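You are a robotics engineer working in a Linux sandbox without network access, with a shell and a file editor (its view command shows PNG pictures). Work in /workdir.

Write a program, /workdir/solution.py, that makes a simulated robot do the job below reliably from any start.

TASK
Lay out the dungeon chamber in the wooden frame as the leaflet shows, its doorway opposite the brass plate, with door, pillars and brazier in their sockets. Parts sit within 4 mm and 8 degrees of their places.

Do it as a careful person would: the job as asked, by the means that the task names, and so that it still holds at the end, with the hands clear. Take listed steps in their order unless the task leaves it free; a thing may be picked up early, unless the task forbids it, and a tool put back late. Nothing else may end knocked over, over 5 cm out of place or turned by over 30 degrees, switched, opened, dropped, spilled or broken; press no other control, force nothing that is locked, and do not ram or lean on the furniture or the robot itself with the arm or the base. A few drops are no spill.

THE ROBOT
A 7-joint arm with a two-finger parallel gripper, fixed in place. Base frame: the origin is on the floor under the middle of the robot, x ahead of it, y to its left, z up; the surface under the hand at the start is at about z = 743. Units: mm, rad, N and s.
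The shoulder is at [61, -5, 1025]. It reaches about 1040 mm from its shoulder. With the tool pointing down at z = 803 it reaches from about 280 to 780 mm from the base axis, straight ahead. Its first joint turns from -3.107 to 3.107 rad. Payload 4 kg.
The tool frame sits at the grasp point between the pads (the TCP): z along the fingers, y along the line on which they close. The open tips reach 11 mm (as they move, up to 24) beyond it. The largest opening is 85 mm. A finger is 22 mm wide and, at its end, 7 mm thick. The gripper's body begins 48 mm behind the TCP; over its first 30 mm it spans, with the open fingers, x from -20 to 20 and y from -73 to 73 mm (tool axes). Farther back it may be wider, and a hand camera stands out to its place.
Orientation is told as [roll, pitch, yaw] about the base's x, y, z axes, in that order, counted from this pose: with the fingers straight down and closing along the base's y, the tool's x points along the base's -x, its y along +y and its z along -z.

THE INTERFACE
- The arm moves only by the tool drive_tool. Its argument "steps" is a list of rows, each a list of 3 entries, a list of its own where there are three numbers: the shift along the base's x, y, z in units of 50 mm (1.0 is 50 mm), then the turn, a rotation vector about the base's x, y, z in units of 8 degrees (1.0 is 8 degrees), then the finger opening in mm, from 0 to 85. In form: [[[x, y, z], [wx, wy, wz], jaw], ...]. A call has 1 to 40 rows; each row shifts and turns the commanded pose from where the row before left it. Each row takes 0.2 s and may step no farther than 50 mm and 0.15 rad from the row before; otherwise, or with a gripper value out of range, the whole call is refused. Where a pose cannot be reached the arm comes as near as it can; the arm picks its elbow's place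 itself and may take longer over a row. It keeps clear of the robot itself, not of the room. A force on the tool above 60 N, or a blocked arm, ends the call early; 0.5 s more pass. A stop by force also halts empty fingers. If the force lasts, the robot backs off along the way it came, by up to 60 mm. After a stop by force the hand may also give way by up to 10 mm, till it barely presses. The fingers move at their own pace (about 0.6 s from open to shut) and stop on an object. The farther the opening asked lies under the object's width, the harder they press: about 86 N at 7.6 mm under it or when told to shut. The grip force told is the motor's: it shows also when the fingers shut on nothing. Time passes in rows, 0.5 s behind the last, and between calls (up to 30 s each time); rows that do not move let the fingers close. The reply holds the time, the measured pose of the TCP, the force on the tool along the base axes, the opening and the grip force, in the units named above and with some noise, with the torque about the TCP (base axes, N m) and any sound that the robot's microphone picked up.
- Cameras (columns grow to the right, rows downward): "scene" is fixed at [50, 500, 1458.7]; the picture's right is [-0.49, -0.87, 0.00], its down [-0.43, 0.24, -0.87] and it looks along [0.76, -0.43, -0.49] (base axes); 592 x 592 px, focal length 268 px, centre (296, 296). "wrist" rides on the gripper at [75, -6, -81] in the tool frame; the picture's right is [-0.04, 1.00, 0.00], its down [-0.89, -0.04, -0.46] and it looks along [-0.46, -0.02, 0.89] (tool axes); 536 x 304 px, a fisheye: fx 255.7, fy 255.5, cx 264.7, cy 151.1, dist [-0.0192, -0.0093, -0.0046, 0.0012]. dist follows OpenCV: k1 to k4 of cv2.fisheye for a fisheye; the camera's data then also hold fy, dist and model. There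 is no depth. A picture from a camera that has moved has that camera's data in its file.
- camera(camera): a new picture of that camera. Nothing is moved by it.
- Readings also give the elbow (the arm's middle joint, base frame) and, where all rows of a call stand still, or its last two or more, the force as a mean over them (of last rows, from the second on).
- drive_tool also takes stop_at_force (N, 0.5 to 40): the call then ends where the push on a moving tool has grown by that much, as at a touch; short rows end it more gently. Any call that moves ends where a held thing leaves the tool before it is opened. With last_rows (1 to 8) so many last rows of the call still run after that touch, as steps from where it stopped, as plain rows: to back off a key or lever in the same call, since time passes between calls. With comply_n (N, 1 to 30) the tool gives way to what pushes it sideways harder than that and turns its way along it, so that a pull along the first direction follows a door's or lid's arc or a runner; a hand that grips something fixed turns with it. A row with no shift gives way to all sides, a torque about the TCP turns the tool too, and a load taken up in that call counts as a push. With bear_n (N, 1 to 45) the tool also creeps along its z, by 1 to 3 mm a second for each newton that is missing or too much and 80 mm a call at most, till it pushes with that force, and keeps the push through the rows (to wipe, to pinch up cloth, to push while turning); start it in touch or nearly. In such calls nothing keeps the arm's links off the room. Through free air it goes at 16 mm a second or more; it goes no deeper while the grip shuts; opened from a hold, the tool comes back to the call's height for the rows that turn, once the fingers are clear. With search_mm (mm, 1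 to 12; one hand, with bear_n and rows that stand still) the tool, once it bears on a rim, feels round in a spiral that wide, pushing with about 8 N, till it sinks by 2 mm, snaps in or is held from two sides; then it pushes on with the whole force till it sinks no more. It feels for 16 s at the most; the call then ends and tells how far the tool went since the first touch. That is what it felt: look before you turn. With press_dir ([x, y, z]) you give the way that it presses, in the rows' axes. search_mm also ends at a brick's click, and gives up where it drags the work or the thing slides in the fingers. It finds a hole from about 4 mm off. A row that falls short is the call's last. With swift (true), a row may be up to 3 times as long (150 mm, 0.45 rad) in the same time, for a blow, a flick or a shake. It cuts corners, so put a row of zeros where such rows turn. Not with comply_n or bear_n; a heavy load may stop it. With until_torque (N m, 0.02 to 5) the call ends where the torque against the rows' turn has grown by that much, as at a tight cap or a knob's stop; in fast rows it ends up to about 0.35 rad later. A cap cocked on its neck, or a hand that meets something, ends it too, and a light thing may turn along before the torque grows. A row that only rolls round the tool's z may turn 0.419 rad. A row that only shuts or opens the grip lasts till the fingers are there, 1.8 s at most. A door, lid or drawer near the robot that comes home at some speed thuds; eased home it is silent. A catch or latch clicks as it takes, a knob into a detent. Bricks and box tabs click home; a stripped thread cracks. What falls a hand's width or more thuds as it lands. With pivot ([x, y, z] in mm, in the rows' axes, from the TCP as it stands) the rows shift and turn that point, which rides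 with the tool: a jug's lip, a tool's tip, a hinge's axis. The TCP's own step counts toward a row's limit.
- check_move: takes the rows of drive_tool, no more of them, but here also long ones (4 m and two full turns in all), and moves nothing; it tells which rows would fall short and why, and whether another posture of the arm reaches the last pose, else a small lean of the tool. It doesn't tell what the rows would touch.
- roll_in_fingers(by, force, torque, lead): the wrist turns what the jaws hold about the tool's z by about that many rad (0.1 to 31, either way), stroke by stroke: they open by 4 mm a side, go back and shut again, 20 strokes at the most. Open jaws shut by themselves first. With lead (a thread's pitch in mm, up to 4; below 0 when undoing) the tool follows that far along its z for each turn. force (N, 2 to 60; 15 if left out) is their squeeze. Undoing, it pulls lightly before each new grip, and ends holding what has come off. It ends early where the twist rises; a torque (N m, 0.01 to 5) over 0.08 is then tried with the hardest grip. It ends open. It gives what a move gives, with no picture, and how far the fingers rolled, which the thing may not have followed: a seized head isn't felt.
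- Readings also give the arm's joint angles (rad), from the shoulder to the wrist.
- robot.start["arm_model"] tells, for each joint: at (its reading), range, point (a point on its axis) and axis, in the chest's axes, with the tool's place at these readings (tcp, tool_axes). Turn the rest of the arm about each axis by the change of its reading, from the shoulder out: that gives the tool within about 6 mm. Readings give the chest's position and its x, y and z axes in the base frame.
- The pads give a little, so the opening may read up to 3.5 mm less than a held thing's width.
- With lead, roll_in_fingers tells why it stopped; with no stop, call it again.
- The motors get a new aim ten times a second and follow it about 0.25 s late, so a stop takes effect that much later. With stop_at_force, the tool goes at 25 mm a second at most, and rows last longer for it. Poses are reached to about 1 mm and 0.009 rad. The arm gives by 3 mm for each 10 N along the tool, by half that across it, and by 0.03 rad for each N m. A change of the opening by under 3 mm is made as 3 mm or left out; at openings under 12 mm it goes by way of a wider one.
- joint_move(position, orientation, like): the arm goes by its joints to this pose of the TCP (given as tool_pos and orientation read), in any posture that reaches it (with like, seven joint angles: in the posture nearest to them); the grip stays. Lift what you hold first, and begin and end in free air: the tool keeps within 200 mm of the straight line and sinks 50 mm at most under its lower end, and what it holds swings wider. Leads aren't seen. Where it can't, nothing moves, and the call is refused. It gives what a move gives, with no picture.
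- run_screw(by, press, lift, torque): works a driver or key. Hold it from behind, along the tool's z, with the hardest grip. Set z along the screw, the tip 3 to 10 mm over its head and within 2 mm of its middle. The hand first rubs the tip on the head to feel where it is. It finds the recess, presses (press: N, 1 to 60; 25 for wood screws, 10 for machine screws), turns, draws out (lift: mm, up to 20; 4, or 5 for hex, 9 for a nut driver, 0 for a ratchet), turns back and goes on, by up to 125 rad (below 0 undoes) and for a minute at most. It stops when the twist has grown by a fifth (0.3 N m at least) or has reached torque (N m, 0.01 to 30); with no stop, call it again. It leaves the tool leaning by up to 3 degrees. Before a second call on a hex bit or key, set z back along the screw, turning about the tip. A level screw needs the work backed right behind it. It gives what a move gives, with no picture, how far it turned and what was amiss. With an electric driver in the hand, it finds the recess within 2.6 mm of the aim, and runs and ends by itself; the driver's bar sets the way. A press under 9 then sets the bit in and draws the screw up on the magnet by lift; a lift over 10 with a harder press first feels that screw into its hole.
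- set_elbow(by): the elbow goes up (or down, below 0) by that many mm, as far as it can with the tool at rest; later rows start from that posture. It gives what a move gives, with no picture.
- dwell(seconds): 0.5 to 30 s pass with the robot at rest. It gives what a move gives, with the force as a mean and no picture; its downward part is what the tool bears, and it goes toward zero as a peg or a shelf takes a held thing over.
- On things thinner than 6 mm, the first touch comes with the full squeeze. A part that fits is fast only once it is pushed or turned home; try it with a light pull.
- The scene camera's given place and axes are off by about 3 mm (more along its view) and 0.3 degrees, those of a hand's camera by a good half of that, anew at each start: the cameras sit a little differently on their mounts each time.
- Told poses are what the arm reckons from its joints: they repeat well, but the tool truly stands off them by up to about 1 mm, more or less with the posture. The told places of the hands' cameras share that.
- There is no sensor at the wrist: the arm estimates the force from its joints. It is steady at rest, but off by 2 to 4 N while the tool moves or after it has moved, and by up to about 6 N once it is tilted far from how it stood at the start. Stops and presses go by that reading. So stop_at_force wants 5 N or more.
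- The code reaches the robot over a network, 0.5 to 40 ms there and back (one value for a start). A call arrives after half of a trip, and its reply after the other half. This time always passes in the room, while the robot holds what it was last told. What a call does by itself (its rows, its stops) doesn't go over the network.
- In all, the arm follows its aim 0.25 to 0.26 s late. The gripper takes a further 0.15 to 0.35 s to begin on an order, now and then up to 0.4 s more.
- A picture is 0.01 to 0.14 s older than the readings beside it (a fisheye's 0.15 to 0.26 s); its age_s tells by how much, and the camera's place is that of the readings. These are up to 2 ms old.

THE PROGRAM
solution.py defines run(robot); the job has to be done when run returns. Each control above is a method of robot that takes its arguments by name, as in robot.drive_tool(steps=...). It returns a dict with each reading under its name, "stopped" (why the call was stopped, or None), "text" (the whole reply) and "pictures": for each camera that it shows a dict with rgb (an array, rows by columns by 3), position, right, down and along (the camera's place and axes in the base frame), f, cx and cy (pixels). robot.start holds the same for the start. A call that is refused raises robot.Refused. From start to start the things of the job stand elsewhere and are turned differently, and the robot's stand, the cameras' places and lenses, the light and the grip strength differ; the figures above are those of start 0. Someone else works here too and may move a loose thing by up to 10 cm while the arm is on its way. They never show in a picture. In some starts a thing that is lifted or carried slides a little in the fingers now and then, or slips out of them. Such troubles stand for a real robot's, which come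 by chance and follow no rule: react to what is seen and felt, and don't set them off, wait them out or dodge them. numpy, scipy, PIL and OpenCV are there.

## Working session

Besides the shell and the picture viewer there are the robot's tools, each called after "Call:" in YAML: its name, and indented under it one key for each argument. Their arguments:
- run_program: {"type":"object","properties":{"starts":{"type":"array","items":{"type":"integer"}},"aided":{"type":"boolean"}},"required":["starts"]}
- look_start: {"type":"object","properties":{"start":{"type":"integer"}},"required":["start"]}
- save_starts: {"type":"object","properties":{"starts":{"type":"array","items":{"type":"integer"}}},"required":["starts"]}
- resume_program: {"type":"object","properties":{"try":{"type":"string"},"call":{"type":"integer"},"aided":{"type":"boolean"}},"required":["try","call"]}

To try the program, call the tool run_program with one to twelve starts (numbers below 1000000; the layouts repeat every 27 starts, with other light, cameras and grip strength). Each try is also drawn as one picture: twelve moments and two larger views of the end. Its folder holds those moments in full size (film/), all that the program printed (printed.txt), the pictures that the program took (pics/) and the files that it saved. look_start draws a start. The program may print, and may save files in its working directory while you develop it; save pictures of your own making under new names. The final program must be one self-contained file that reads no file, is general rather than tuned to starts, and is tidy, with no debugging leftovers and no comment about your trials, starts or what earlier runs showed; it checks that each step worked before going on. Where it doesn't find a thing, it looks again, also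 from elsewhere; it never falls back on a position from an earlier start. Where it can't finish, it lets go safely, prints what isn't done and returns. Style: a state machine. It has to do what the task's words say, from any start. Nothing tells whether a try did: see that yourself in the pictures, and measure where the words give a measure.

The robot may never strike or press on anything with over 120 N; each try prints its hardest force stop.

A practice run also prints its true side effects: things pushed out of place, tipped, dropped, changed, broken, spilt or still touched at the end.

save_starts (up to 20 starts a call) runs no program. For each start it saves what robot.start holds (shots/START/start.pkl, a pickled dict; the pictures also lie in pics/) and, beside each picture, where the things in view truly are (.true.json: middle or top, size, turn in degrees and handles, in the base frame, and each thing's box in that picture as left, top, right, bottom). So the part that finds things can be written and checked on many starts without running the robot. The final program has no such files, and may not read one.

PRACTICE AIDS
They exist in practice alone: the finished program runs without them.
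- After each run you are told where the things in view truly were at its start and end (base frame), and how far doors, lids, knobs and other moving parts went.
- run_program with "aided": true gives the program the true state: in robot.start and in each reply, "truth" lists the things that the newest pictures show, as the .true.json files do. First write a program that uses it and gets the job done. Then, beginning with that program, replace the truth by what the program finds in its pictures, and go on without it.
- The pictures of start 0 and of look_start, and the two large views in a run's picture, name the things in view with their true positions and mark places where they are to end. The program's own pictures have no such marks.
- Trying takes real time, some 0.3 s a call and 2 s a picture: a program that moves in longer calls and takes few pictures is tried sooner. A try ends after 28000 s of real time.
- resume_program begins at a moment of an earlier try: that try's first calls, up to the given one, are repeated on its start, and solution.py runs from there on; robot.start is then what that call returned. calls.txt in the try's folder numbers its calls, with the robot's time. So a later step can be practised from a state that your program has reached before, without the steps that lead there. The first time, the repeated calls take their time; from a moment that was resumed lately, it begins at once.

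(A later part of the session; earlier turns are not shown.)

View /workdir/pics/a.png

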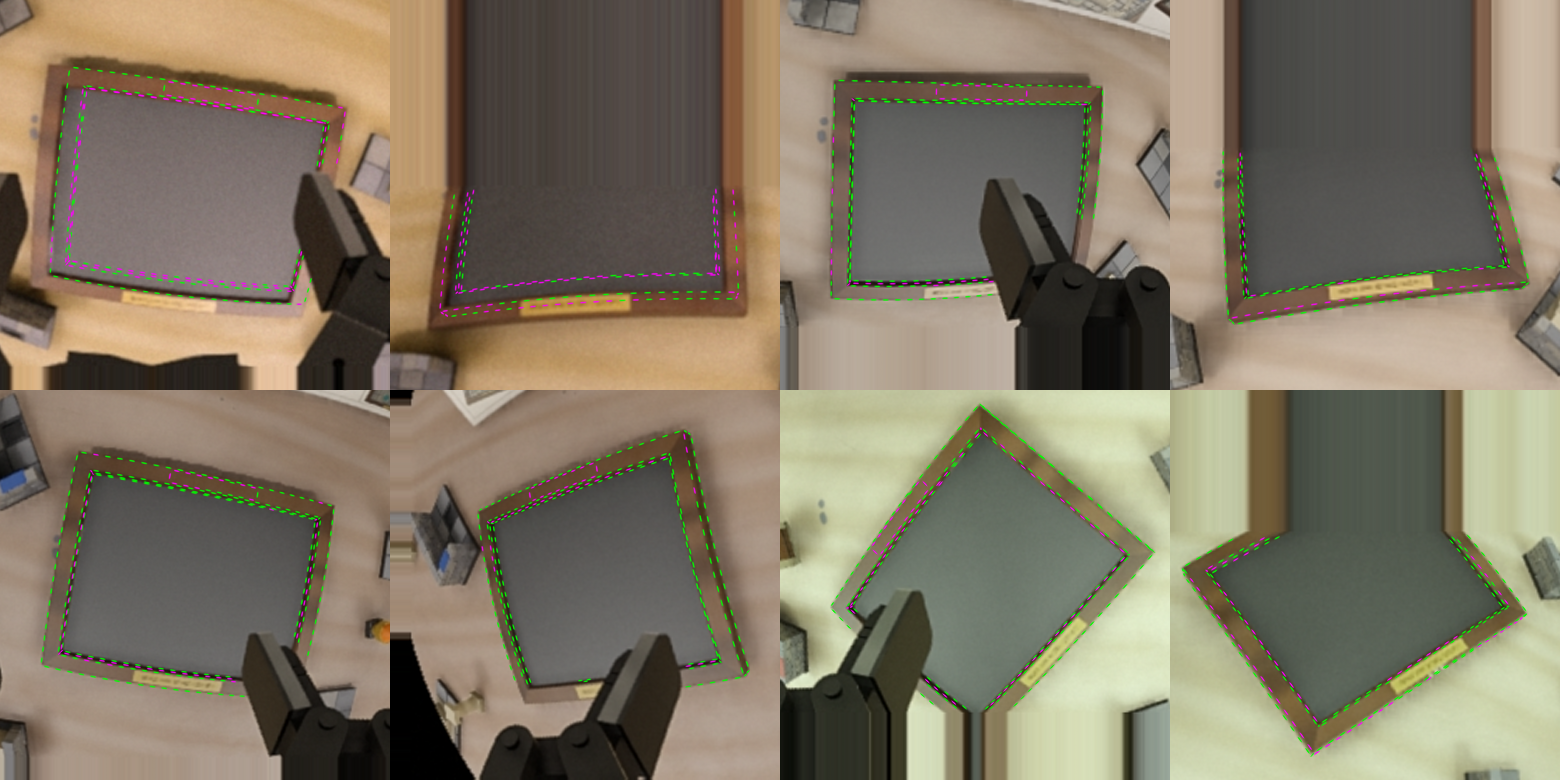

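```bash
cd /workdir && ls && wc -l src/*.py && cat src/a_geometry.py
```

```text
ba.pkl
ba.py
calib0.py
det.py
dev.py
dims.json
dims.py
fing.py
fr.py
leaf.py
mont.py
mot.py
pics
runs
shots
solution.py
src
start0
stats.py
tab.py
tomo.py
util.py
  211 src/a_geometry.py
  122 src/b_shapes.py
  248 src/c_vision.py
  132 src/d_search.py
   90 src/e_arm.py
  803 total
import functools
import itertools

import cv2
import numpy as np
from scipy import ndimage
from scipy.spatial import ConvexHull
from scipy.spatial.transform import Rotation

UP = np.array([0.0, 0.0, 1.0])


# ---------------------------------------------------------------- geometry

def turn(vector):
    return Rotation.from_rotvec(vector).as_matrix()


def turn_z(angle):
    c, s = np.cos(angle), np.sin(angle)
    return np.array([[c, -s, 0.0], [s, c, 0.0], [0.0, 0.0, 1.0]])


def turn_y(angle):
    c, s = np.cos(angle), np.sin(angle)
    return np.array([[c, 0.0, s], [0.0, 1.0, 0.0], [-s, 0.0, c]])


def turn_vector(matrix):
    return Rotation.from_matrix(matrix).as_rotvec()


def norm(vector):
    return np.linalg.norm(vector, axis=-1)


def unit(vector):
    return vector / (norm(vector)[..., None] + 1e-12)


def wrap(angle):
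    return (angle + np.pi) % (2 * np.pi) - np.pi


def some_of(items, count):
    return np.resize(np.random.default_rng(0).permutation(items), count)


class Pose:
    """A rigid placement: the columns of R are its axes, p is its origin."""

    def __init__(self, R=np.eye(3), p=(0, 0, 0)):
        self.R, self.p = np.array(R, float), np.array(p, float)

    def __matmul__(self, other):
        return Pose(self.R @ other.R, self.R @ other.p + self.p)

    def __call__(self, points):
        return np.asarray(points) @ self.R.T + self.p

    def inverse(self):
        return Pose(self.R.T, -self.R.T @ self.p)

    def shifted(self, by):
        return Pose(self.R, self.p + by)

    def turned(self, vector, about):
        R = turn(vector)
        return Pose(R @ self.R, about + R @ (self.p - about))

    @property
    def yaw(self):
        return np.arctan2(self.R[1, 0], self.R[0, 0])

    @property
    def tilt(self):
        return np.arccos(np.clip(self.R[2, 2], -1, 1))


class Solid:
    """A convex piece of a thing, of one material."""

    def __init__(self, points, material=None):
        self.points = np.array(points, float)
        self.material = material
        hull = ConvexHull(self.points)
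        self.planes = np.unique(hull.equations.round(5), axis=0)
        self.triangles = self.points[hull.simplices]
        self.normals = hull.equations[:, :3]
        self.edges = []
        for i, neighbours in enumerate(hull.neighbors):
            for k, j in enumerate(neighbours):
                if i < j and self.normals[i] @ self.normals[j] < 0.9999:
                    a, b = np.delete(self.triangles[i], k, axis=0)
                    self.edges.append((a, b, self.normals[i], self.normals[j]))


def box(x0, x1, y0, y1, z0, z1, material=None):
    return Solid(list(itertools.product((x0, x1), (y0, y1), (z0, z1))), material)


def block(half_x, half_y, z0, z1, material):
    return box(-half_x, half_x, -half_y, half_y, z0, z1, material)


def lathe(profile, material, x=0.0, y=0.0):
    angles = np.arange(16) * np.pi / 8
    return Solid([(x + r * np.cos(a), y + r * np.sin(a), z) for r, z in profile for a in angles], material)


def socketed(outer, inner, z0, floor, z1, material, floor_material=None):
    """A slab with a rectangular recess; outer and inner are (x0, x1, y0, y1)."""
    x0, x1, y0, y1 = outer
    a0, a1, b0, b1 = inner
    return [box(x0, a0, y0, y1, z0, z1, material), box(a1, x1, y0, y1, z0, z1, material),
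            box(a0, a1, y0, b0, z0, z1, material), box(a0, a1, b1, y1, z0, z1, material),
            box(a0, a1, b0, b1, z0, floor, floor_material or material)]


class Body:
    """A union of convex solids."""

    def __init__(self, solids):
        self.solids = solids
        self.planes = np.vstack([s.planes for s in solids])
        self.firsts = np.cumsum([0] + [len(s.planes) for s in solids[:-1]])
        self.corners = np.vstack([s.points for s in solids])
        self.low, self.high = self.corners.min(0), self.corners.max(0)
        self.middle = (self.low + self.high) / 2
        self.radius = norm(self.corners - self.middle).max()

    def distances(self, points):
        """How far each point lies outside each solid (below 0: inside)."""
        return np.maximum.reduceat(points @ self.planes[:, :3].T + self.planes[:, 3], self.firsts, axis=1)

    def hides(self, points, eye, margin):
        """Whether the body, grown by the margin, lies between each point and the eye."""
        height = points @ self.planes[:, :3].T + self.planes[:, 3] - margin
        rate = (eye - points) @ self.planes[:, :3].T
        rate[np.abs(rate) < 1e-9] = 1e-9
        t = -height / rate
        enter = np.maximum.reduceat(np.where(rate < 0, t, 0.0), self.firsts, axis=1)
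        leave = np.minimum.reduceat(np.where(rate > 0, t, 1.0), self.firsts, axis=1)
        return (enter < leave).any(1)


class Shape(Body):
    """A body with what a camera can see of it: short pieces of edges, and spots of colour."""

    def __init__(self, solids, piece=5.0, joints=()):
        super().__init__(solids)
        rows = []
        edges = [e + (False,) for s in solids for e in s.edges]
        edges += [(np.array(a, float), np.array(b, float), UP, UP, True) for a, b in joints]
        for a, b, n1, n2, joint in edges:
            count = max(1, round(norm(b - a) / piece))
            if norm(b - a) > 2:
                rows += [np.r_[a + (b - a) * (i + 0.5) / count, (b - a) / count, n1, n2, joint] for i in range(count)]
        rows = np.array(rows)
        rows = rows[self._shows(rows) | (rows[:, 12] > 0)]
        self.points, self.spans, self.side_a, self.side_b = np.split(rows[:, :12], 4, axis=1)
        self.is_joint = rows[:, 12] > 0
        self.is_sharp = ((self.side_a * self.side_b).sum(1) < 0.75) | self.is_joint
        spots = [self._spots_on(solid, plane, 0.8 * piece) for solid in solids for plane in solid.planes]
        self.spots, self.spot_normals, self.spot_materials = (np.concatenate(part) for part in zip(*spots))
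        self._aspects = {}

    def _spots_on(self, solid, plane, pitch):
        normal = plane[:3]
        corners = solid.points[np.abs(solid.points @ normal + plane[3]) < 0.01]
        first = unit(np.cross(normal, UP if abs(normal[2]) < 0.99 else [0, 1, 0]))
        axes = np.array([first, np.cross(normal, first)])
        counts = (np.abs((corners - corners.mean(0)) @ axes.T).max(0) / pitch).astype(int)
        lattice = np.array(list(itertools.product(*(range(-n, n + 1) for n in counts))))
        points = corners.mean(0) + pitch * lattice @ axes
        room = np.sort(points @ solid.planes[:, :3].T + solid.planes[:, 3], 1)[:, -2]
        points = points[((room < -0.3 * pitch) | ~lattice.any(1)) & (self.distances(points + 0.2 * normal).min(1) > 0)]
        return points, np.tile(normal, (len(points), 1)), np.full(len(points), solid.material)

    def _shows(self, rows):
        """Edges that are neither buried nor a seam in a flat face of one material."""
        point, along, normal = rows[:, :3], unit(rows[:, 3:6]), rows[:, 6:9]
        materials = np.array([s.material for s in self.solids])
        around = []
        for angle in (np.arange(8) + 0.5) * np.pi / 4:
            d = self.distances(point + 0.2 * (np.cos(angle) * normal + np.sin(angle) * np.cross(along, normal)))
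            around.append(np.where(d.min(1) < 0, materials[d.argmin(1)], ""))
        around = np.array(around).T
        filled = (around != "").sum(1)
        mixed = np.array([len(set(row) - {""}) > 1 for row in around])
        rounded = (rows[:, 6:9] * rows[:, 9:12]).sum(1) >= 0.75
        return (filled < 8) & ((filled != 4) | mixed | rounded)

    def edges_seen(self, eye):
        """Indices of the edge pieces that show from the eye (in the shape's own frame)."""
        sight = eye - self.points
        a, b = (sight * self.side_a).sum(1) > 0, (sight * self.side_b).sum(1) > 0
        facing = np.flatnonzero(np.where(self.is_sharp, a | b, a ^ b))
        return facing[~self.hides(self.points[facing], eye, -0.05)]

    def spots_seen(self, eye):
        facing = np.flatnonzero((unit(eye - self.spots) * self.spot_normals).sum(1) > 0.3)
        return facing[~self.hides(self.spots[facing], eye, -0.05)]

    def aspect(self, eye):
        """A handful of the edge pieces and spots that show from about that direction."""
        key = tuple(np.rint(unit(eye - self.middle) * 5))
        if key not in self._aspects:
            eye = self.middle + unit(np.array(key)) * (250 + self.radius)
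            self._aspects[key] = some_of(self.edges_seen(eye), 64), some_of(self.spots_seen(eye), 32)
        return self._aspects[key]
```

```bash
cd /workdir && cat src/b_shapes.py src/c_vision.py
```

```text
# ---------------------------------------------------------------- the kit
# Sizes are those of a kit with 25 mm flagstones; the kit at hand is measured against them.
# Each part has the axes that it has in the finished chamber: the brass plate lies toward -y.

LONG, SHORT = 49.7, 24.7
BEVEL = 1.3
SLAB, PAVING, WALL_TOP = 8.0, 9.0, 45.0
MAT, RIM = 12.0, 19.2
SOCKET_FLOOR, DAIS_SOCKET_FLOOR = 4.0, 21.0


def paving(x0, x1, y0, y1):
    return box(x0, x1, y0, y1, BEVEL, PAVING, "paving")


def wall(x0, x1, y0, y1):
    return box(x0, x1, y0, y1, PAVING, WALL_TOP, "wall")


def paving_joints(half_x, half_y, wanted):
    lines = [((x, y + 2), (x, y + 23)) for x in range(25 - half_x, half_x, 25) for y in range(-half_y, half_y, 25)]
    lines += [((x + 2, y), (x + 23, y)) for y in range(25 - half_y, half_y, 25) for x in range(-half_x, half_x, 25)]
    return [(a + (PAVING,), b + (PAVING,)) for a, b in lines if wanted(*np.mean([a, b], 0))]


def banner_tile(m, colour):
    cell = (*sorted((-0.7 * m, SHORT * m)), -25.7, 0.7)
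    socket = (12.5 * m - 9.4, 12.5 * m + 9.4, -21.9, -3.1)
    solids = socketed(cell, socket, BEVEL, SOCKET_FLOOR, SLAB, "paving")
    solids += [paving(-SHORT, SHORT, -LONG, -25.7), paving(-SHORT, SHORT, 0.7, LONG),
               paving(-SHORT * m, -0.7 * m, -25.7, 0.7),
               wall(-23.75 * m, -14.25 * m, -48.75, 48.75), wall(-14.25 * m, 23.75 * m, 39.25, 48.75),
               box(-6.1 * m, 16.1 * m, 38.1, 48.4, 18, WALL_TOP + 0.3, colour)]
    return Shape(solids, joints=paving_joints(25, 50, lambda x, y: np.hypot(x - 12.5 * m, y + 12.5) > 13))


def doorway_tile():
    solids = socketed((-25.7, 25.7, -0.7, SHORT), (-22.4, 22.4, 6.1, 21.9), BEVEL, SOCKET_FLOOR, SLAB, "paving")
    solids.append(paving(-25.7, 25.7, -SHORT, -0.7))
    for m in (1, -1):
        solids += [paving(25.7 * m, LONG * m, -SHORT, SHORT), wall(24.4 * m, 48.75 * m, 14.25, 23.75)]
    return Shape(solids, joints=paving_joints(50, 25, lambda x, y: y < 0 or abs(x) > 25))


def dais_tile():
    solids = [paving(-LONG, LONG, -SHORT, SHORT), block(30, 20, PAVING, 11.8, "sand")]
    solids += socketed((-21.9, 21.9, -14.9, 14.9), (-9.5, 9.5, -9.5, 9.5), 11.8, DAIS_SOCKET_FLOOR, 25.9, "sand")
    return Shape(solids, joints=paving_joints(50, 25, lambda x, y: abs(x) > 25))


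def well_tile():
    solids = [paving(-LONG, LONG, -SHORT, SHORT), wall(-48.75, -39.25, -23.75, 23.75),
              lathe([(17, PAVING), (17, 25.9)], "sand", 6), lathe([(12, PAVING), (12, 26.2)], "water", 6)]
    return Shape(solids, joints=paving_joints(50, 25, lambda x, y: True))


def stair_tile():
    solids = [paving(-LONG, LONG, -SHORT, SHORT), wall(39.25, 48.75, -23.75, 23.75)]
    solids += [box(-16 + 11.05 * i, -4.95 + 11.05 * i, -16, 16, PAVING, 15.8 + 7 * i, "sand") for i in range(5)]
    return Shape(solids, joints=paving_joints(50, 25, lambda x, y: x < 0))


def arched_door():
    def arch(radius, half_thickness, material):
        outline = [(radius, 4.9), (-radius, 4.9)]
        outline += [(radius * np.cos(a), 36.2 + radius * np.sin(a)) for a in np.linspace(0, np.pi, 9)]
        return Solid([(x, m * half_thickness, z) for x, z in outline for m in (1, -1)], material)
    return Shape([block(22, 7.4, BEVEL, 4.9, "sand"), arch(22, 4.55, "sand"), arch(15.7, 4.85, "wood")])


def pillar():
    return Shape([block(9, 9, BEVEL, 10.1, "sand"), lathe([(7.35, 10.1), (7.35, 47.7)], "sand"),
                  block(8.85, 8.85, 47.7, 55.9, "sand")])


def brazier():
    return Shape([block(9, 9, BEVEL, 11.3, "iron"), lathe([(6.5, 11.3), (11.45, 22.9), (11.45, 31.1)], "brass"),
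                  lathe([(9.75, 31.1), (4.5, 38.5), (0.4, 45)], "flame")])


def terrain_frame():
    section = [(0.8, 2), (0.8, RIM - 1.8), (2.6, RIM), (16, RIM), (16.4, 2)]
    solids = [block(100.8, 75.8, 2, MAT, "mat"), box(-38, 38, -89.6, -78.9, RIM - 1, RIM + 0.3, "brass")]
    for m in (1, -1):
        solids += [Solid([(m * (100 + d), e * (75 + d), z) for d, z in section for e in (1, -1)], "wood"),
                   Solid([(e * (100 + d), m * (75 + d), z) for d, z in section for e in (1, -1)], "wood")]
    return Shape(solids, piece=10)


def leaflet():
    def sheet(x0, x1, y0, y1, front, material):
        return Solid(stand(box(x0, x1, y0, y1, -2, front).points), material)
    stand = Pose(turn([0.96, 0, 0]), [0, 0, 132])
    print_areas = [(-202, 103, 122, 140), (-192, -122, 36, 74), (18, 82, -134, -92), (110, 203, -156, -88)]
    return Shape([sheet(-210, 210, -160, 160, 1, "paper")] + [sheet(*a, 1.3, "ink") for a in print_areas], piece=20)


def tip_reach(opening):
    """How far the finger tips stand beyond the TCP."""
    return np.sqrt(57 ** 2 - (opening / 2 - 5) ** 2) - 32.5


@functools.lru_cache(maxsize=None)
def fingers(opening):
    face, tip = opening / 2, tip_reach(opening)
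    links = [(face, tip - 39), (face + 8, tip - 35), (face + 29, tip - 41), (face + 34, tip - 48), (66, -75), (5, -85)]
    solids = []
    for m in (1, -1):
        solids += [box(-11, 11, m * face, m * (face + 7), tip - 38, tip, "iron"),
                   box(-8, 8, m * (face + 7), m * (face + 14), tip - 40, tip - 7, "iron"),
                   Solid([(x, m * y, z) for y, z in links for x in (-18, 18)], "iron")]
    return Shape(solids)


HAND_BACK = Shape([box(-20, 20, -35, 35, -80, -48, "iron"), lathe([(42, -78), (48, -160), (48, -330)], "iron"),
                   box(45, 115, -45, 45, -135, -66, "iron")], piece=10)
SHAPES = {"leaflet": leaflet(),
          "frame": terrain_frame(), "red": banner_tile(1, "red"), "blue": banner_tile(-1, "blue"),
          "doorway": doorway_tile(), "dais": dais_tile(), "well": well_tile(), "stair": stair_tile(),
          "door": arched_door(), "pillar": pillar(), "brazier": brazier()}


# ---------------------------------------------------------------- pictures

# For each material: log(red/green), log(blue/green), log(brightness against the table's), and their spreads.
MATERIALS = {
    "paving": (0.02, -0.01, -0.6, 0.06, 0.07, 0.55), "wall": (0.03, -0.03, -0.65, 0.06, 0.08, 0.5),
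    "mat": (0.0, 0.0, -0.65, 0.1, 0.12, 0.3), "iron": (0.06, -0.1, -1.2, 0.12, 0.2, 0.5),
    "sand": (0.06, -0.16, -0.15, 0.07, 0.11, 0.45), "wood": (0.3, -0.28, -0.8, 0.13, 0.22, 0.45),
    "brass": (0.18, -0.62, -0.3, 0.15, 0.28, 0.45), "flame": (0.5, -0.8, -0.4, 0.2, 0.36, 0.4),
    "red": (0.9, -0.15, -0.9, 0.4, 0.35, 0.7), "blue": (-0.25, 0.55, -0.8, 0.35, 0.3, 0.7),
    "water": (-0.85, 0.05, -0.65, 0.45, 0.2, 0.5), "paper": (0.02, -0.02, 0.1, 0.08, 0.09, 0.3),
    "ink": (0.05, -0.05, -0.8, 0.15, 0.15, 0.4)}
CHANNELS = {name: 8 + i for i, name in enumerate(MATERIALS)}
BORDER = 60


def likeness(tones, material):
    model = np.array(MATERIALS[material], np.float32)
    return np.exp(-0.5 * (((tones - model[:3]) / model[3:]) ** 2).sum(-1))


class View:
    """One picture with its camera."""

    def __init__(self, picture, mount=Pose(), in_the_way=()):
        self.rgb = np.ascontiguousarray(picture["rgb"], np.float32)
        self.told = Pose(np.stack([picture[k] for k in ("right", "down", "along")], 1), picture["position"])
        self.pose = self.told @ mount
        self.in_the_way = list(in_the_way)
        self.focal = np.array([picture["f"], picture.get("fy", picture["f"])])
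        self.centre = np.array([picture["cx"], picture["cy"]]) - 0.5
        self.dist = np.r_[np.asarray(picture["dist"])[::-1], 1.0] if "dist" in picture else None
        labels, _ = ndimage.label(self.rgb.max(2) <= 2)
        corners = [k for k in labels[[0, 0, -1, -1], [0, -1, 0, -1]] if k]
        self.usable = ndimage.binary_erosion(~np.isin(labels, corners), iterations=4)
        self.clear = self.usable & ~self.outline(self.in_the_way)
        self.level = np.log(np.percentile(self.rgb[self.clear], 75, axis=0) + 8)
        self.cast = self.level - self.level.mean() - [0.1, 0.02, -0.12]
        self.grain = np.percentile(np.sqrt(np.abs(self.slopes()))[self.clear], 35)

    def project(self, points):
        q = (np.asarray(points) - self.pose.p) @ self.pose.R
        if self.dist is None:
            return self.centre + self.focal * q[..., :2] / np.maximum(q[..., 2:], 1e-3)
        r = norm(q[..., :2]) + 1e-9
        angle = np.minimum(np.arctan2(r, q[..., 2]), 1.5)
        return self.centre + self.focal * q[..., :2] * (angle * np.polyval(self.dist, angle ** 2) / r)[..., None]

    def rays(self, pixels):
        q = (np.asarray(pixels, float) - self.centre) / self.focal
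        r = norm(q) + 1e-9
        angle = np.arctan(r)
        if self.dist is not None:
            for _ in range(8):
                angle = r / np.polyval(self.dist, angle ** 2)
        return np.concatenate([q * (np.sin(angle) / r)[..., None], np.cos(angle)[..., None]], -1) @ self.pose.R.T

    def covers(self, pixels):
        u, v = np.moveaxis(np.rint(pixels).astype(int), -1, 0)
        rows, columns = self.usable.shape
        return self.usable[v.clip(0, rows - 1), u.clip(0, columns - 1)]

    def colours(self, pixels):
        grid = pixels.reshape(len(pixels), -1, 2).astype(np.float32)
        found = cv2.remap(self.rgb, grid, None, cv2.INTER_CUBIC, borderMode=cv2.BORDER_REPLICATE)
        return found.reshape(pixels.shape[:-1] + (3,))

    def tones(self, colours):
        t = (np.log(colours.clip(0) + 8) - self.level.mean() - self.cast).astype(np.float32)
        return np.stack([t[..., 0] - t[..., 1], t[..., 2] - t[..., 1], t.mean(-1)], -1)

    def slopes(self):
        """The colour gradient of each pixel, squared as a complex number."""
        smooth = cv2.GaussianBlur(2 * np.sqrt(self.rgb + 20), (0, 0), 0.8)
        dx, dy = (cv2.Sobel(smooth, cv2.CV_32F, *order, scale=0.125) for order in ((1, 0), (0, 1)))
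        return ((dx + 1j * dy) ** 2).sum(2)

    def outline(self, things):
        mask = np.zeros(self.rgb.shape[:2], np.uint8)
        for thing in things:
            for solid in thing.shape.solids:
                points = np.vstack([solid.points, [(e[0] + e[1]) / 2 for e in solid.edges]])
                pixels = np.rint(self.project(thing.to_room(points))).clip(-4000, 4000).astype(np.int32)
                cv2.fillConvexPoly(mask, cv2.convexHull(pixels), 1)
        return cv2.dilate(mask, np.ones((5, 5), np.uint8)) > 0

    def evidence(self, explained, blur):
        """Maps of edges in eight directions, of each material, and last of all that is not plain table."""
        slopes = self.slopes()
        fresh = self.clear & ~self.outline(explained)
        slopes = fresh * slopes / (np.abs(slopes) + (3 * self.grain) ** 2 + 0.02)
        maps = [cv2.GaussianBlur((slopes * np.exp(-0.25j * np.pi * k)).real, (0, 0), blur) for k in range(8)]
        tones = self.tones(cv2.GaussianBlur(self.rgb, (0, 0), 1))
        maps += [np.where(fresh, likeness(tones, material), 0.3) for material in MATERIALS]
        maps.append(cv2.GaussianBlur(np.abs(slopes) ** 2, (0, 0), 7))
        return np.pad((np.array(maps) * 100).astype(np.int8), ((0, 0), (BORDER, BORDER), (BORDER, BORDER)))


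class Thing:
    """A shape at a place in the room."""

    def __init__(self, kind, shape, pose, scale):
        self.kind, self.shape, self.pose, self.scale = kind, shape, pose, scale

    def at(self, pose):
        return Thing(self.kind, self.shape, pose, self.scale)

    def to_room(self, points):
        return self.pose(np.asarray(points) * self.scale)

    def to_own(self, points):
        return (np.asarray(points) - self.pose.p) @ self.pose.R / self.scale

    @property
    def middle(self):
        return self.to_room(self.shape.middle)

    @property
    def radius(self):
        return self.shape.radius * self.scale

    def distance(self, points):
        return self.shape.distances(self.to_own(points)).min(1) * self.scale

    def hides(self, points, eye, margin):
        sight = unit(points - eye)
        to_middle = self.middle - eye
        near = norm(to_middle - sight * (sight @ to_middle)[:, None]) < self.radius + margin
        hidden = np.zeros(len(points), bool)
        if near.any():
            hidden[near] = self.shape.hides(self.to_own(points[near]), self.to_own(eye), margin)
        return hidden


def in_sight(view, points, others):
    seen = view.covers(view.project(points))
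    for other in view.in_the_way + list(others):
        seen &= ~other.hides(points, view.pose.p, 1.0)
    return seen


class EdgeMatch:
    """For each visible edge piece of a thing: how far off (pixels) the picture shows it, and how clearly."""

    def __init__(self, view, thing, others, reach):
        shape = thing.shape
        index = shape.edges_seen(thing.to_own(view.pose.p))
        points = thing.to_room(shape.points[index])
        half = shape.spans[index] @ thing.pose.R.T * thing.scale / 2
        span = view.project(points + half) - view.project(points - half)
        keep = in_sight(view, points, others) & (norm(span) > 1.0)
        self.index, self.points, span = index[keep], points[keep], span[keep]
        self.length = norm(span)
        self.pixels = view.project(self.points)
        self.across = unit(span)[:, ::-1] * [1, -1]
        moved = view.project(self.points[:, None] + 0.1 * np.eye(3)) - self.pixels[:, None]
        self.gain = np.einsum("nkj,nj->nk", moved, self.across) / 0.1
        self.offset = self.contrast = self.weight = np.zeros(0)
        if keep.any():
            self._measure(view, span, shape.is_joint[self.index], reach)

    def _measure(self, view, span, is_joint, reach):
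        steps = np.arange(-reach - 3, reach + 3.1, 0.5)
        along = np.linspace(-0.36, 0.36, 5)[:, None, None] * span[:, None, None]
        profile = view.colours(self.pixels[:, None, None] + along + steps[:, None] * self.across[:, None, None]).mean(1)
        level = profile.mean(2)
        strength = norm(profile[:, 6:-4] - profile[:, 4:-6])
        valley = np.minimum(level[:, 10:], level[:, :-10]) * 0.5 + (level[:, 10:] + level[:, :-10]) * 0.25 - level[:, 5:-5]
        strength[is_joint] = valley[is_joint].clip(0)
        steps = steps[5:-5]
        relative = strength / np.sqrt(level[:, 5:-5].clip(0) + 20)
        peak = (strength[:, 1:-1] >= strength[:, :-2]) & (strength[:, 1:-1] > strength[:, 2:])
        merit = peak * np.minimum(relative[:, 1:-1], 1.5 + 0.1 * relative[:, 1:-1]) * np.exp(-(steps[1:-1] / reach) ** 2)
        row, best = np.arange(len(span)), merit.argmax(1) + 1
        a, b, c = strength[row, best - 1], strength[row, best], strength[row, best + 1]
        self.offset = steps[best] + 0.25 * ((c - a) / np.maximum(2 * b - a - c, 1e-6)).clip(-1, 1)
        self.contrast = relative[row, best] * peak[row, best - 1]
        self.weight = self.contrast ** 2 / (self.contrast ** 2 + 0.5) * np.minimum(self.length / 8, 1)
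        self.weight *= np.where(self._crowded(span), 0.1, 1.0)

    def _crowded(self, span):
        """Pieces with another edge so close beside them that the two blur into one."""
        between = self.pixels[None] - self.pixels[:, None]
        beside = np.abs(np.einsum("ijk,ik->ij", between, self.across)) < 2.5
        abreast = np.abs(np.einsum("ijk,ik->ij", between, unit(span))) < 0.3 * (self.length[:, None] + self.length)
        return (beside & abreast & (np.abs(self.across @ self.across.T) > 0.9)).sum(1) > 1

    def pose_rows(self, about):
        return np.hstack([self.gain, np.cross(self.points - about, self.gain)])


def solve_robustly(rows, offsets, weights, spread, prior_rows, prior_offsets):
    """Least squares in which matches that stay far off lose their say."""
    step = np.zeros(rows.shape[1])
    for width in spread * np.array([2.0, 1.4, 1.0, 1.0]):
        w = weights / (1 + ((offsets - rows @ step) / width) ** 2) ** 2
        step = np.linalg.solve(rows.T @ (rows * w[:, None]) + prior_rows.T @ prior_rows,
                               rows.T @ (w * offsets) + prior_rows.T @ prior_offsets)
    return step


def fit(thing, views, others, freedom, reaches=(5, 3, 2, 2), about=None):
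    """Moves a thing onto its edges in the pictures.

    freedom tells how far it may plausibly shift (mm) and turn (rad) along the axes of the pose 'about'.
    """
    about = about or Pose(p=thing.middle)
    axes = np.kron(np.eye(2), about.R)
    stiffness, moved = 0.7 / np.array(freedom), np.zeros(6)
    for reach in reaches:
        matches = [EdgeMatch(view, thing, others, reach) for view in views]
        step = solve_robustly(np.vstack([m.pose_rows(about.p) for m in matches]) @ axes,
                              np.hstack([m.offset for m in matches]), np.hstack([m.weight for m in matches]),
                              reach / 2.5, np.diag(stiffness), -moved * stiffness)
        moved += step
        thing = thing.at(thing.pose.turned(about.R @ step[3:], about.p).shifted(about.R @ step[:3]))
        about = about.shifted(about.R @ step[:3])
    return thing


def calibrate(things, views, mount, reaches):
    """Fits things that stand on the table together with the table's height, the kit's size and the camera's seat."""
    for reach in reaches:
        rows, matches = [], []
        for view, (i, thing) in itertools.product(views, enumerate(things)):
            if norm(thing.middle - view.pose.p) < 450:
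                match = EdgeMatch(view, thing, things[:i] + things[i + 1:], reach)
                own = match.pose_rows(thing.pose.p)
                row = np.zeros((len(own), 8 + 3 * len(things)))
                row[:, :6] = -match.pose_rows(view.pose.p) @ np.kron(np.eye(2), view.pose.R)
                row[:, 6] = own[:, 2]
                row[:, 7] = ((match.points - thing.pose.p) * match.gain).sum(1) / thing.scale
                row[:, 8 + 3 * i:11 + 3 * i] = own[:, [0, 1, 5]]
                rows.append(row)
                matches.append(match)
        stiffness = 1 / np.r_[[0.8] * 3, [0.002] * 3, 10, 0.1, [10, 10, 0.3] * len(things)]
        moved = np.r_[mount.p, turn_vector(mount.R), np.zeros(len(stiffness) - 6)]
        step = solve_robustly(np.vstack(rows), np.hstack([m.offset for m in matches]),
                              np.hstack([m.weight for m in matches]), reach / 2.5,
                              np.diag(stiffness), -moved * stiffness)
        mount = mount @ Pose(turn(step[3:6]), step[:3])
        for view in views:
            view.pose = view.told @ mount
        for thing, (dx, dy, angle) in zip(things, step[8:].reshape(-1, 3)):
            thing.pose = Pose(turn_z(angle) @ thing.pose.R, thing.pose.p + [dx, dy, step[6]])
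            thing.scale += step[7]
    return mount
```

```bash
cd /workdir && cat src/d_search.py src/e_arm.py dev.py
```

```text
# ---------------------------------------------------------------- finding things

def agreement(thing, views, others):
    """How well (0 to 1) the pictures show the thing at its pose; None if it is out of their sight."""
    edges, colours, weights = [], {}, []
    for view in views:
        match = EdgeMatch(view, thing, others, 3)
        if match.length.sum() < 40:
            continue
        clearness = match.contrast ** 2 / (match.contrast ** 2 + (3 * view.grain) ** 2 + 0.02)
        edges.append(np.average(clearness * np.exp(-(match.offset / 0.8) ** 2), weights=match.length))
        weights.append(match.length.sum())
        index = thing.shape.spots_seen(thing.to_own(view.pose.p))
        index = index[in_sight(view, thing.to_room(thing.shape.spots[index]), others)]
        for material in set(thing.shape.spot_materials[index]):
            spots = thing.shape.spots[index[thing.shape.spot_materials[index] == material]]
            tones = view.tones(view.colours(view.project(thing.to_room(spots))))
            colours.setdefault(material, []).extend(likeness(tones, material))
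    if not edges or not colours:
        return None
    colour = np.average([np.mean(c) for c in colours.values()], weights=[len(c) ** 0.5 for c in colours.values()])
    return np.average(edges, weights=weights) * min(1.0, 2.5 * colour)


def views_of(point, views, count):
    """The nearest views with a clear sight of the point."""
    def clear(view):
        pixel = view.project(point)
        return view.covers(pixel) and view.clear[round(pixel[1]), round(pixel[0])]
    return sorted(filter(clear, views), key=lambda view: norm(view.pose.p - point))[:count]


class Search:
    """Tries a thing at many places and turns against what the known things leave unexplained in some pictures."""

    def __init__(self, views, known, blur=1.0):
        self.views, self.known = views, known
        self.maps = {view: view.evidence(known, blur) for view in views}

    def busy(self, point):
        views = views_of(point, self.views, 3)
        levels = [self.maps[view][-1][tuple(np.rint(view.project(point))[::-1].astype(int) + BORDER)] for view in views]
        return np.median(levels) if levels else 0

    def candidates(self, thing, middles, turns, step, count):
        """The best poses within squares of ten steps round the given middles."""
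        shifts = step * np.array([(x - 4.5, y - 4.5, 0) for x in range(10) for y in range(10)])
        found = []
        for middle in middles:
            views = views_of(middle, self.views, 3)
            if views:
                scores = sum(self._scores(view, thing, middle, turns, shifts) for view in views) / (len(views) + 0.3)
                i, j = np.unravel_index(scores.argmax(), scores.shape)
                origin = middle + shifts[j] - turns[i] @ thing.shape.middle * thing.scale
                found.append((scores[i, j], thing.at(Pose(turns[i], origin))))
        return sorted(found, key=lambda entry: -entry[0])[:count]

    def _scores(self, view, thing, middle, turns, shifts):
        shape, maps = thing.shape, self.maps[view]
        aspects = [shape.aspect(shape.middle + eye) for eye in (view.pose.p - middle) @ turns]
        edges, spots = (np.array(part) for part in zip(*aspects))
        place = turns.transpose(0, 2, 1) * thing.scale
        points = middle + (np.hstack([shape.points[edges], shape.spots[spots]]) - shape.middle) @ place
        pixels = view.project(points)
        count = edges.shape[1]
        span = view.project(points[:, :count] + 0.1 * shape.spans[edges] @ place) - pixels[:, :count]
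        direction = np.rint(np.arctan2(span[..., 0], -span[..., 1]) * 8 / np.pi).astype(int) % 8
        channel = np.hstack([direction, np.array([CHANNELS[m] for m in shape.spot_materials])[spots]])
        _, rows, columns = maps.shape
        cells = (np.rint(pixels).astype(int) + BORDER).clip(0, [columns - 1, rows - 1]) @ [1, columns]
        moves = np.rint(view.project(middle + shifts) - view.project(middle)).astype(int) @ [1, columns]
        values = maps.take((channel * rows * columns + cells)[..., None] + moves, mode="clip")
        return values[:, :count].mean(1, dtype=np.float32) + 0.4 * values[:, count:].mean(1, dtype=np.float32)

    def best(self, candidates, freedom):
        """Fits each candidate and returns the one that the pictures bear out best, with its agreement."""
        results = [(0.0, None)]
        for _, thing in candidates:
            views = views_of(thing.middle, self.views, 4)
            if views:
                thing = fit(thing, views, self.known, freedom, (4, 3, 2, 2))
                results.append((agreement(thing, views, self.known) or 0.0, thing))
        self.results = results
        return max(results, key=lambda entry: entry[0])


def lattice(low, high, pitch, z):
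    return [np.array([x, y, z]) for x in np.arange(low[0], high[0] + 1, pitch) for y in np.arange(low[1], high[1] + 1, pitch)]


def yaws(first, last, count, rest=np.eye(3)):
    return np.array([turn_z(angle) @ rest for angle in np.linspace(first, last, count, endpoint=False)])


def find_frame(views, known, heights, scales):
    """The frame's rough place, with the table height and the size that suit it best."""
    def scan(search, scales, middles, turns, step):
        return max((entry for scale in scales for entry in search.candidates(
            Thing("frame", SHAPES["frame"], Pose(), scale), [m + UP * scale * SHAPES["frame"].middle for m in middles],
            turns, step, 1)), key=lambda entry: entry[0], default=(0, None))[1]
    frame = scan(Search(views, known, 3.0), scales[len(scales) // 4::4],
                 lattice((400, -300), (820, 420), 60, np.mean(heights)), yaws(0, np.pi, 36), 6)
    if frame is None:
        return None
    x, y, _ = frame.pose.p
    middles = [m for z in heights for m in lattice((x - 12, y - 12), (x + 12, y + 12), 24, z)]
    return scan(Search(views, known), scales, middles, yaws(frame.pose.yaw - 0.1, frame.pose.yaw + 0.125, 9), 2.4)


def with_plate_in_front(frame, views, others):
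    """The frame turned so that its brass plate lies toward -y; None if neither long side shows one."""
    brass = []
    for side in (-1, 1):
        spots = frame.to_room([(x, side * y, RIM) for x in range(-33, 34, 6) for y in (81, 84, 87)])
        tones = np.vstack([v.tones(v.colours(v.project(spots)))[in_sight(v, spots, others)] for v in views])
        brass.append(np.median(tones @ [-1, -1, 1]) if len(tones) else np.nan)
    if not abs(brass[0] - brass[1]) > 0.25:
        return None
    return frame if brass[0] > brass[1] else frame.at(frame.pose @ Pose(turn_z(np.pi)))


def find_leaflet(views, frame):
    search = Search(views, [frame], 5.0)
    found = []
    for scale in (0.93, 0.97, 1.01, 1.05):
        leaflet = Thing("leaflet", SHAPES["leaflet"], Pose(), scale)
        middles = lattice((820, -350), (1120, 450), 100, frame.pose.p[2] + leaflet.middle[2])
        found += search.candidates(leaflet, middles, yaws(-2.1, -1.0, 22), 10, 1)
    fitted = [fit(leaflet, views, [frame], [20, 20, 0.1, 0.001, 0.001, 0.1], (10, 7, 4, 3)) for _, leaflet in found]
    return max(fitted, key=lambda leaflet: agreement(leaflet, views, [frame]) or 0, default=None)


# ---------------------------------------------------------------- the arm

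TOOL_DOWN = np.diag([-1.0, 1.0, -1.0])
CAMERA_OUTWARD = np.diag([1.0, -1.0, -1.0])


def hand_axes(heading, lean=0.0):
    """Tool axes with the camera on the side of the heading; with a lean above 0 the fingers point that way too."""
    return turn_z(heading) @ turn_y(-lean) @ CAMERA_OUTWARD


def heading_and_tilt(axes):
    """Splits tool axes into a turn about the vertical and a tilt in the turned frame."""
    R = axes @ CAMERA_OUTWARD
    heading = np.arctan2(R[1, 0] - R[0, 1], R[0, 0] + R[1, 1])
    return heading, turn_vector(turn_z(-heading) @ R)


class Arm:
    """Moves the tool and keeps the last readings."""

    def __init__(self, robot):
        self.robot = robot
        start = robot.start
        model = start["arm_model"]
        chest = Pose(np.array(start["chest axes"]).T, start["chest position"])
        joints = chest(model["point"])
        self.shoulder = np.r_[joints[0, :2], joints[1, 2]]
        self.span = norm(joints[3] - joints[1]) + norm(joints[5] - joints[3]) - 10
        self.hand_length = norm(chest(model["tcp"]) - joints[5])
        self.jaw = min(85.0, start["width"])
        self.heading = 0.0
        self._note(start)
        guess = self.bearing(self.pose) + start["joint angles"][6]
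        self.heading = guess + wrap(self.heading - guess)

    def _note(self, reply):
        self.reply = reply
        self.pose = Pose(Rotation.from_euler("xyz", reply["orientation"]).as_matrix() @ TOOL_DOWN, reply["tool_pos"])
        self.heading += wrap(heading_and_tilt(self.pose.R)[0] - self.heading)
        self.width = reply["width"]
        self.force = np.array(reply["force"])
        return reply

    def wrist(self, pose):
        return pose.p - pose.R[:, 2] * self.hand_length - self.shoulder

    def bearing(self, pose):
        x, y, _ = self.wrist(pose)
        return np.arctan2(y, x)

    def twist(self, pose):
        """About where the last joint stands at this pose."""
        return wrap(heading_and_tilt(pose.R)[0] - self.bearing(pose))

    def reaches(self, pose):
        wrist = self.wrist(pose)
        return norm(wrist[:2]) > 200 and 275 < norm(wrist) < self.span

    def path(self, start, heading, goal, pace=40.0):
        """Poses from start to goal, a row apart, turning the way that the last joint allows; and the heading there."""
        tilt = heading_and_tilt(start.R)[1]
        goal_heading, goal_tilt = heading_and_tilt(goal.R)
        swing = wrap(goal_heading - heading)
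        if abs(heading + swing - self.bearing(goal)) > 3.3:
            swing = self.bearing(goal) + self.twist(goal) - heading
        count = int(max(norm(goal.p - start.p) / pace, (abs(swing) + norm(goal_tilt - tilt)) / 0.14)) + 1
        poses = [Pose(turn_z(heading + swing * t) @ turn(tilt + (goal_tilt - tilt) * t) @ CAMERA_OUTWARD,
                      start.p + (goal.p - start.p) * t) for t in np.arange(1, count + 1) / count]
        return poses, heading + swing

    def rows(self, poses):
        return [[((b.p - a.p) / 50).tolist(), (np.degrees(turn_vector(b.R @ a.R.T)) / 8).tolist(), float(self.jaw)]
                for a, b in zip([self.pose] + poses, poses)]

    def follow(self, poses, **options):
        rows = self.rows(poses)
        for first in range(0, len(rows), 40):
            if self._note(self.robot.drive_tool(steps=rows[first:first + 40], **options))["stopped"]:
                return False
        return norm(self.pose.p - poses[-1].p) < 6

    def move(self, goal, pace=40.0, **options):
        return self.follow(self.path(self.pose, self.heading, goal, pace)[0], **options)

    def set_jaw(self, opening):
        self.jaw = float(np.clip(opening, 0, 85))
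        self.follow([self.pose] * 2)
import glob,pickle,json,sys,time
from PIL import Image
for f in sorted(glob.glob('/workdir/src/*.py')): exec(compile(open(f).read(),f,'exec'))
KIND={'terrain':'frame','arched':'door','stone':'pillar'}
def kind_of(t): w=t['name'].split()[0]; return KIND.get(w,w)
def true_things(truth,s=None):
    if s is None: s=[t for t in truth if kind_of(t)=='frame'][0]['size'][0]/232
    return [Thing(kind_of(t),SHAPES[kind_of(t)],Pose(turn_z(np.radians(t['yaw'])),t['centre'][:2]+[t['foot_top_z'][0]]),s) for t in truth if kind_of(t)!='leaflet']
def grid(ims,w):
    ims=list(ims)
    while len(ims)%w: ims.append(ims[0]*0)
    return np.vstack([np.hstack(ims[i:i+w]) for i in range(0,len(ims),w)])
def save(im,f='pics/a.png'): Image.fromarray(np.clip(im,0,255).astype(np.uint8)).save('/workdir/'+f)
def overlay(v,things,centre=None,half=None,n=390,others=()):
    if centre is None: centre=things[0].middle
    if half is None: half=things[0].radius*1.1
    c=v.project(centre); k=n/(2*half*v.focal[0]/norm(centre-v.pose.p))
    U=np.stack(np.meshgrid(np.arange(n),np.arange(n)),-1); im=v.colours(c+(U-n/2)/k).clip(0,255).astype(np.uint8).copy()
    for t in things:
        m=EdgeMatch(v,t,[o for o in list(things)+list(others) if o is not t],2)
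        for p,a,l,o,w in zip(m.pixels,m.across,m.length,m.offset,m.weight):
            d=a[::-1]*[1,-1]*l*.2
            cv2.line(im,tuple((((p-d-c)*k+n/2)*16).astype(int)),tuple((((p+d-c)*k+n/2)*16).astype(int)),(0,255,0) if abs(o)<.8 and w>0.01 else (255,0,255),1,cv2.LINE_AA,4)
    return im
def load_log(run):
    L=pickle.load(open(f'/workdir/runs/{run}/log.pkl','rb')); V=[]
    for l in L:
        v=View(l['pic'],in_the_way=[Thing('fingers',fingers(round(l['w'])),Pose(*l['pose']),1)] if l['tag']!='scene' else []); v.tag=l['tag']; v.log=l; V.append(v)
    return V
RUNS=['007_start%d'%s for s in (0,1,3,5,6,34,35,9,38,10)]
```

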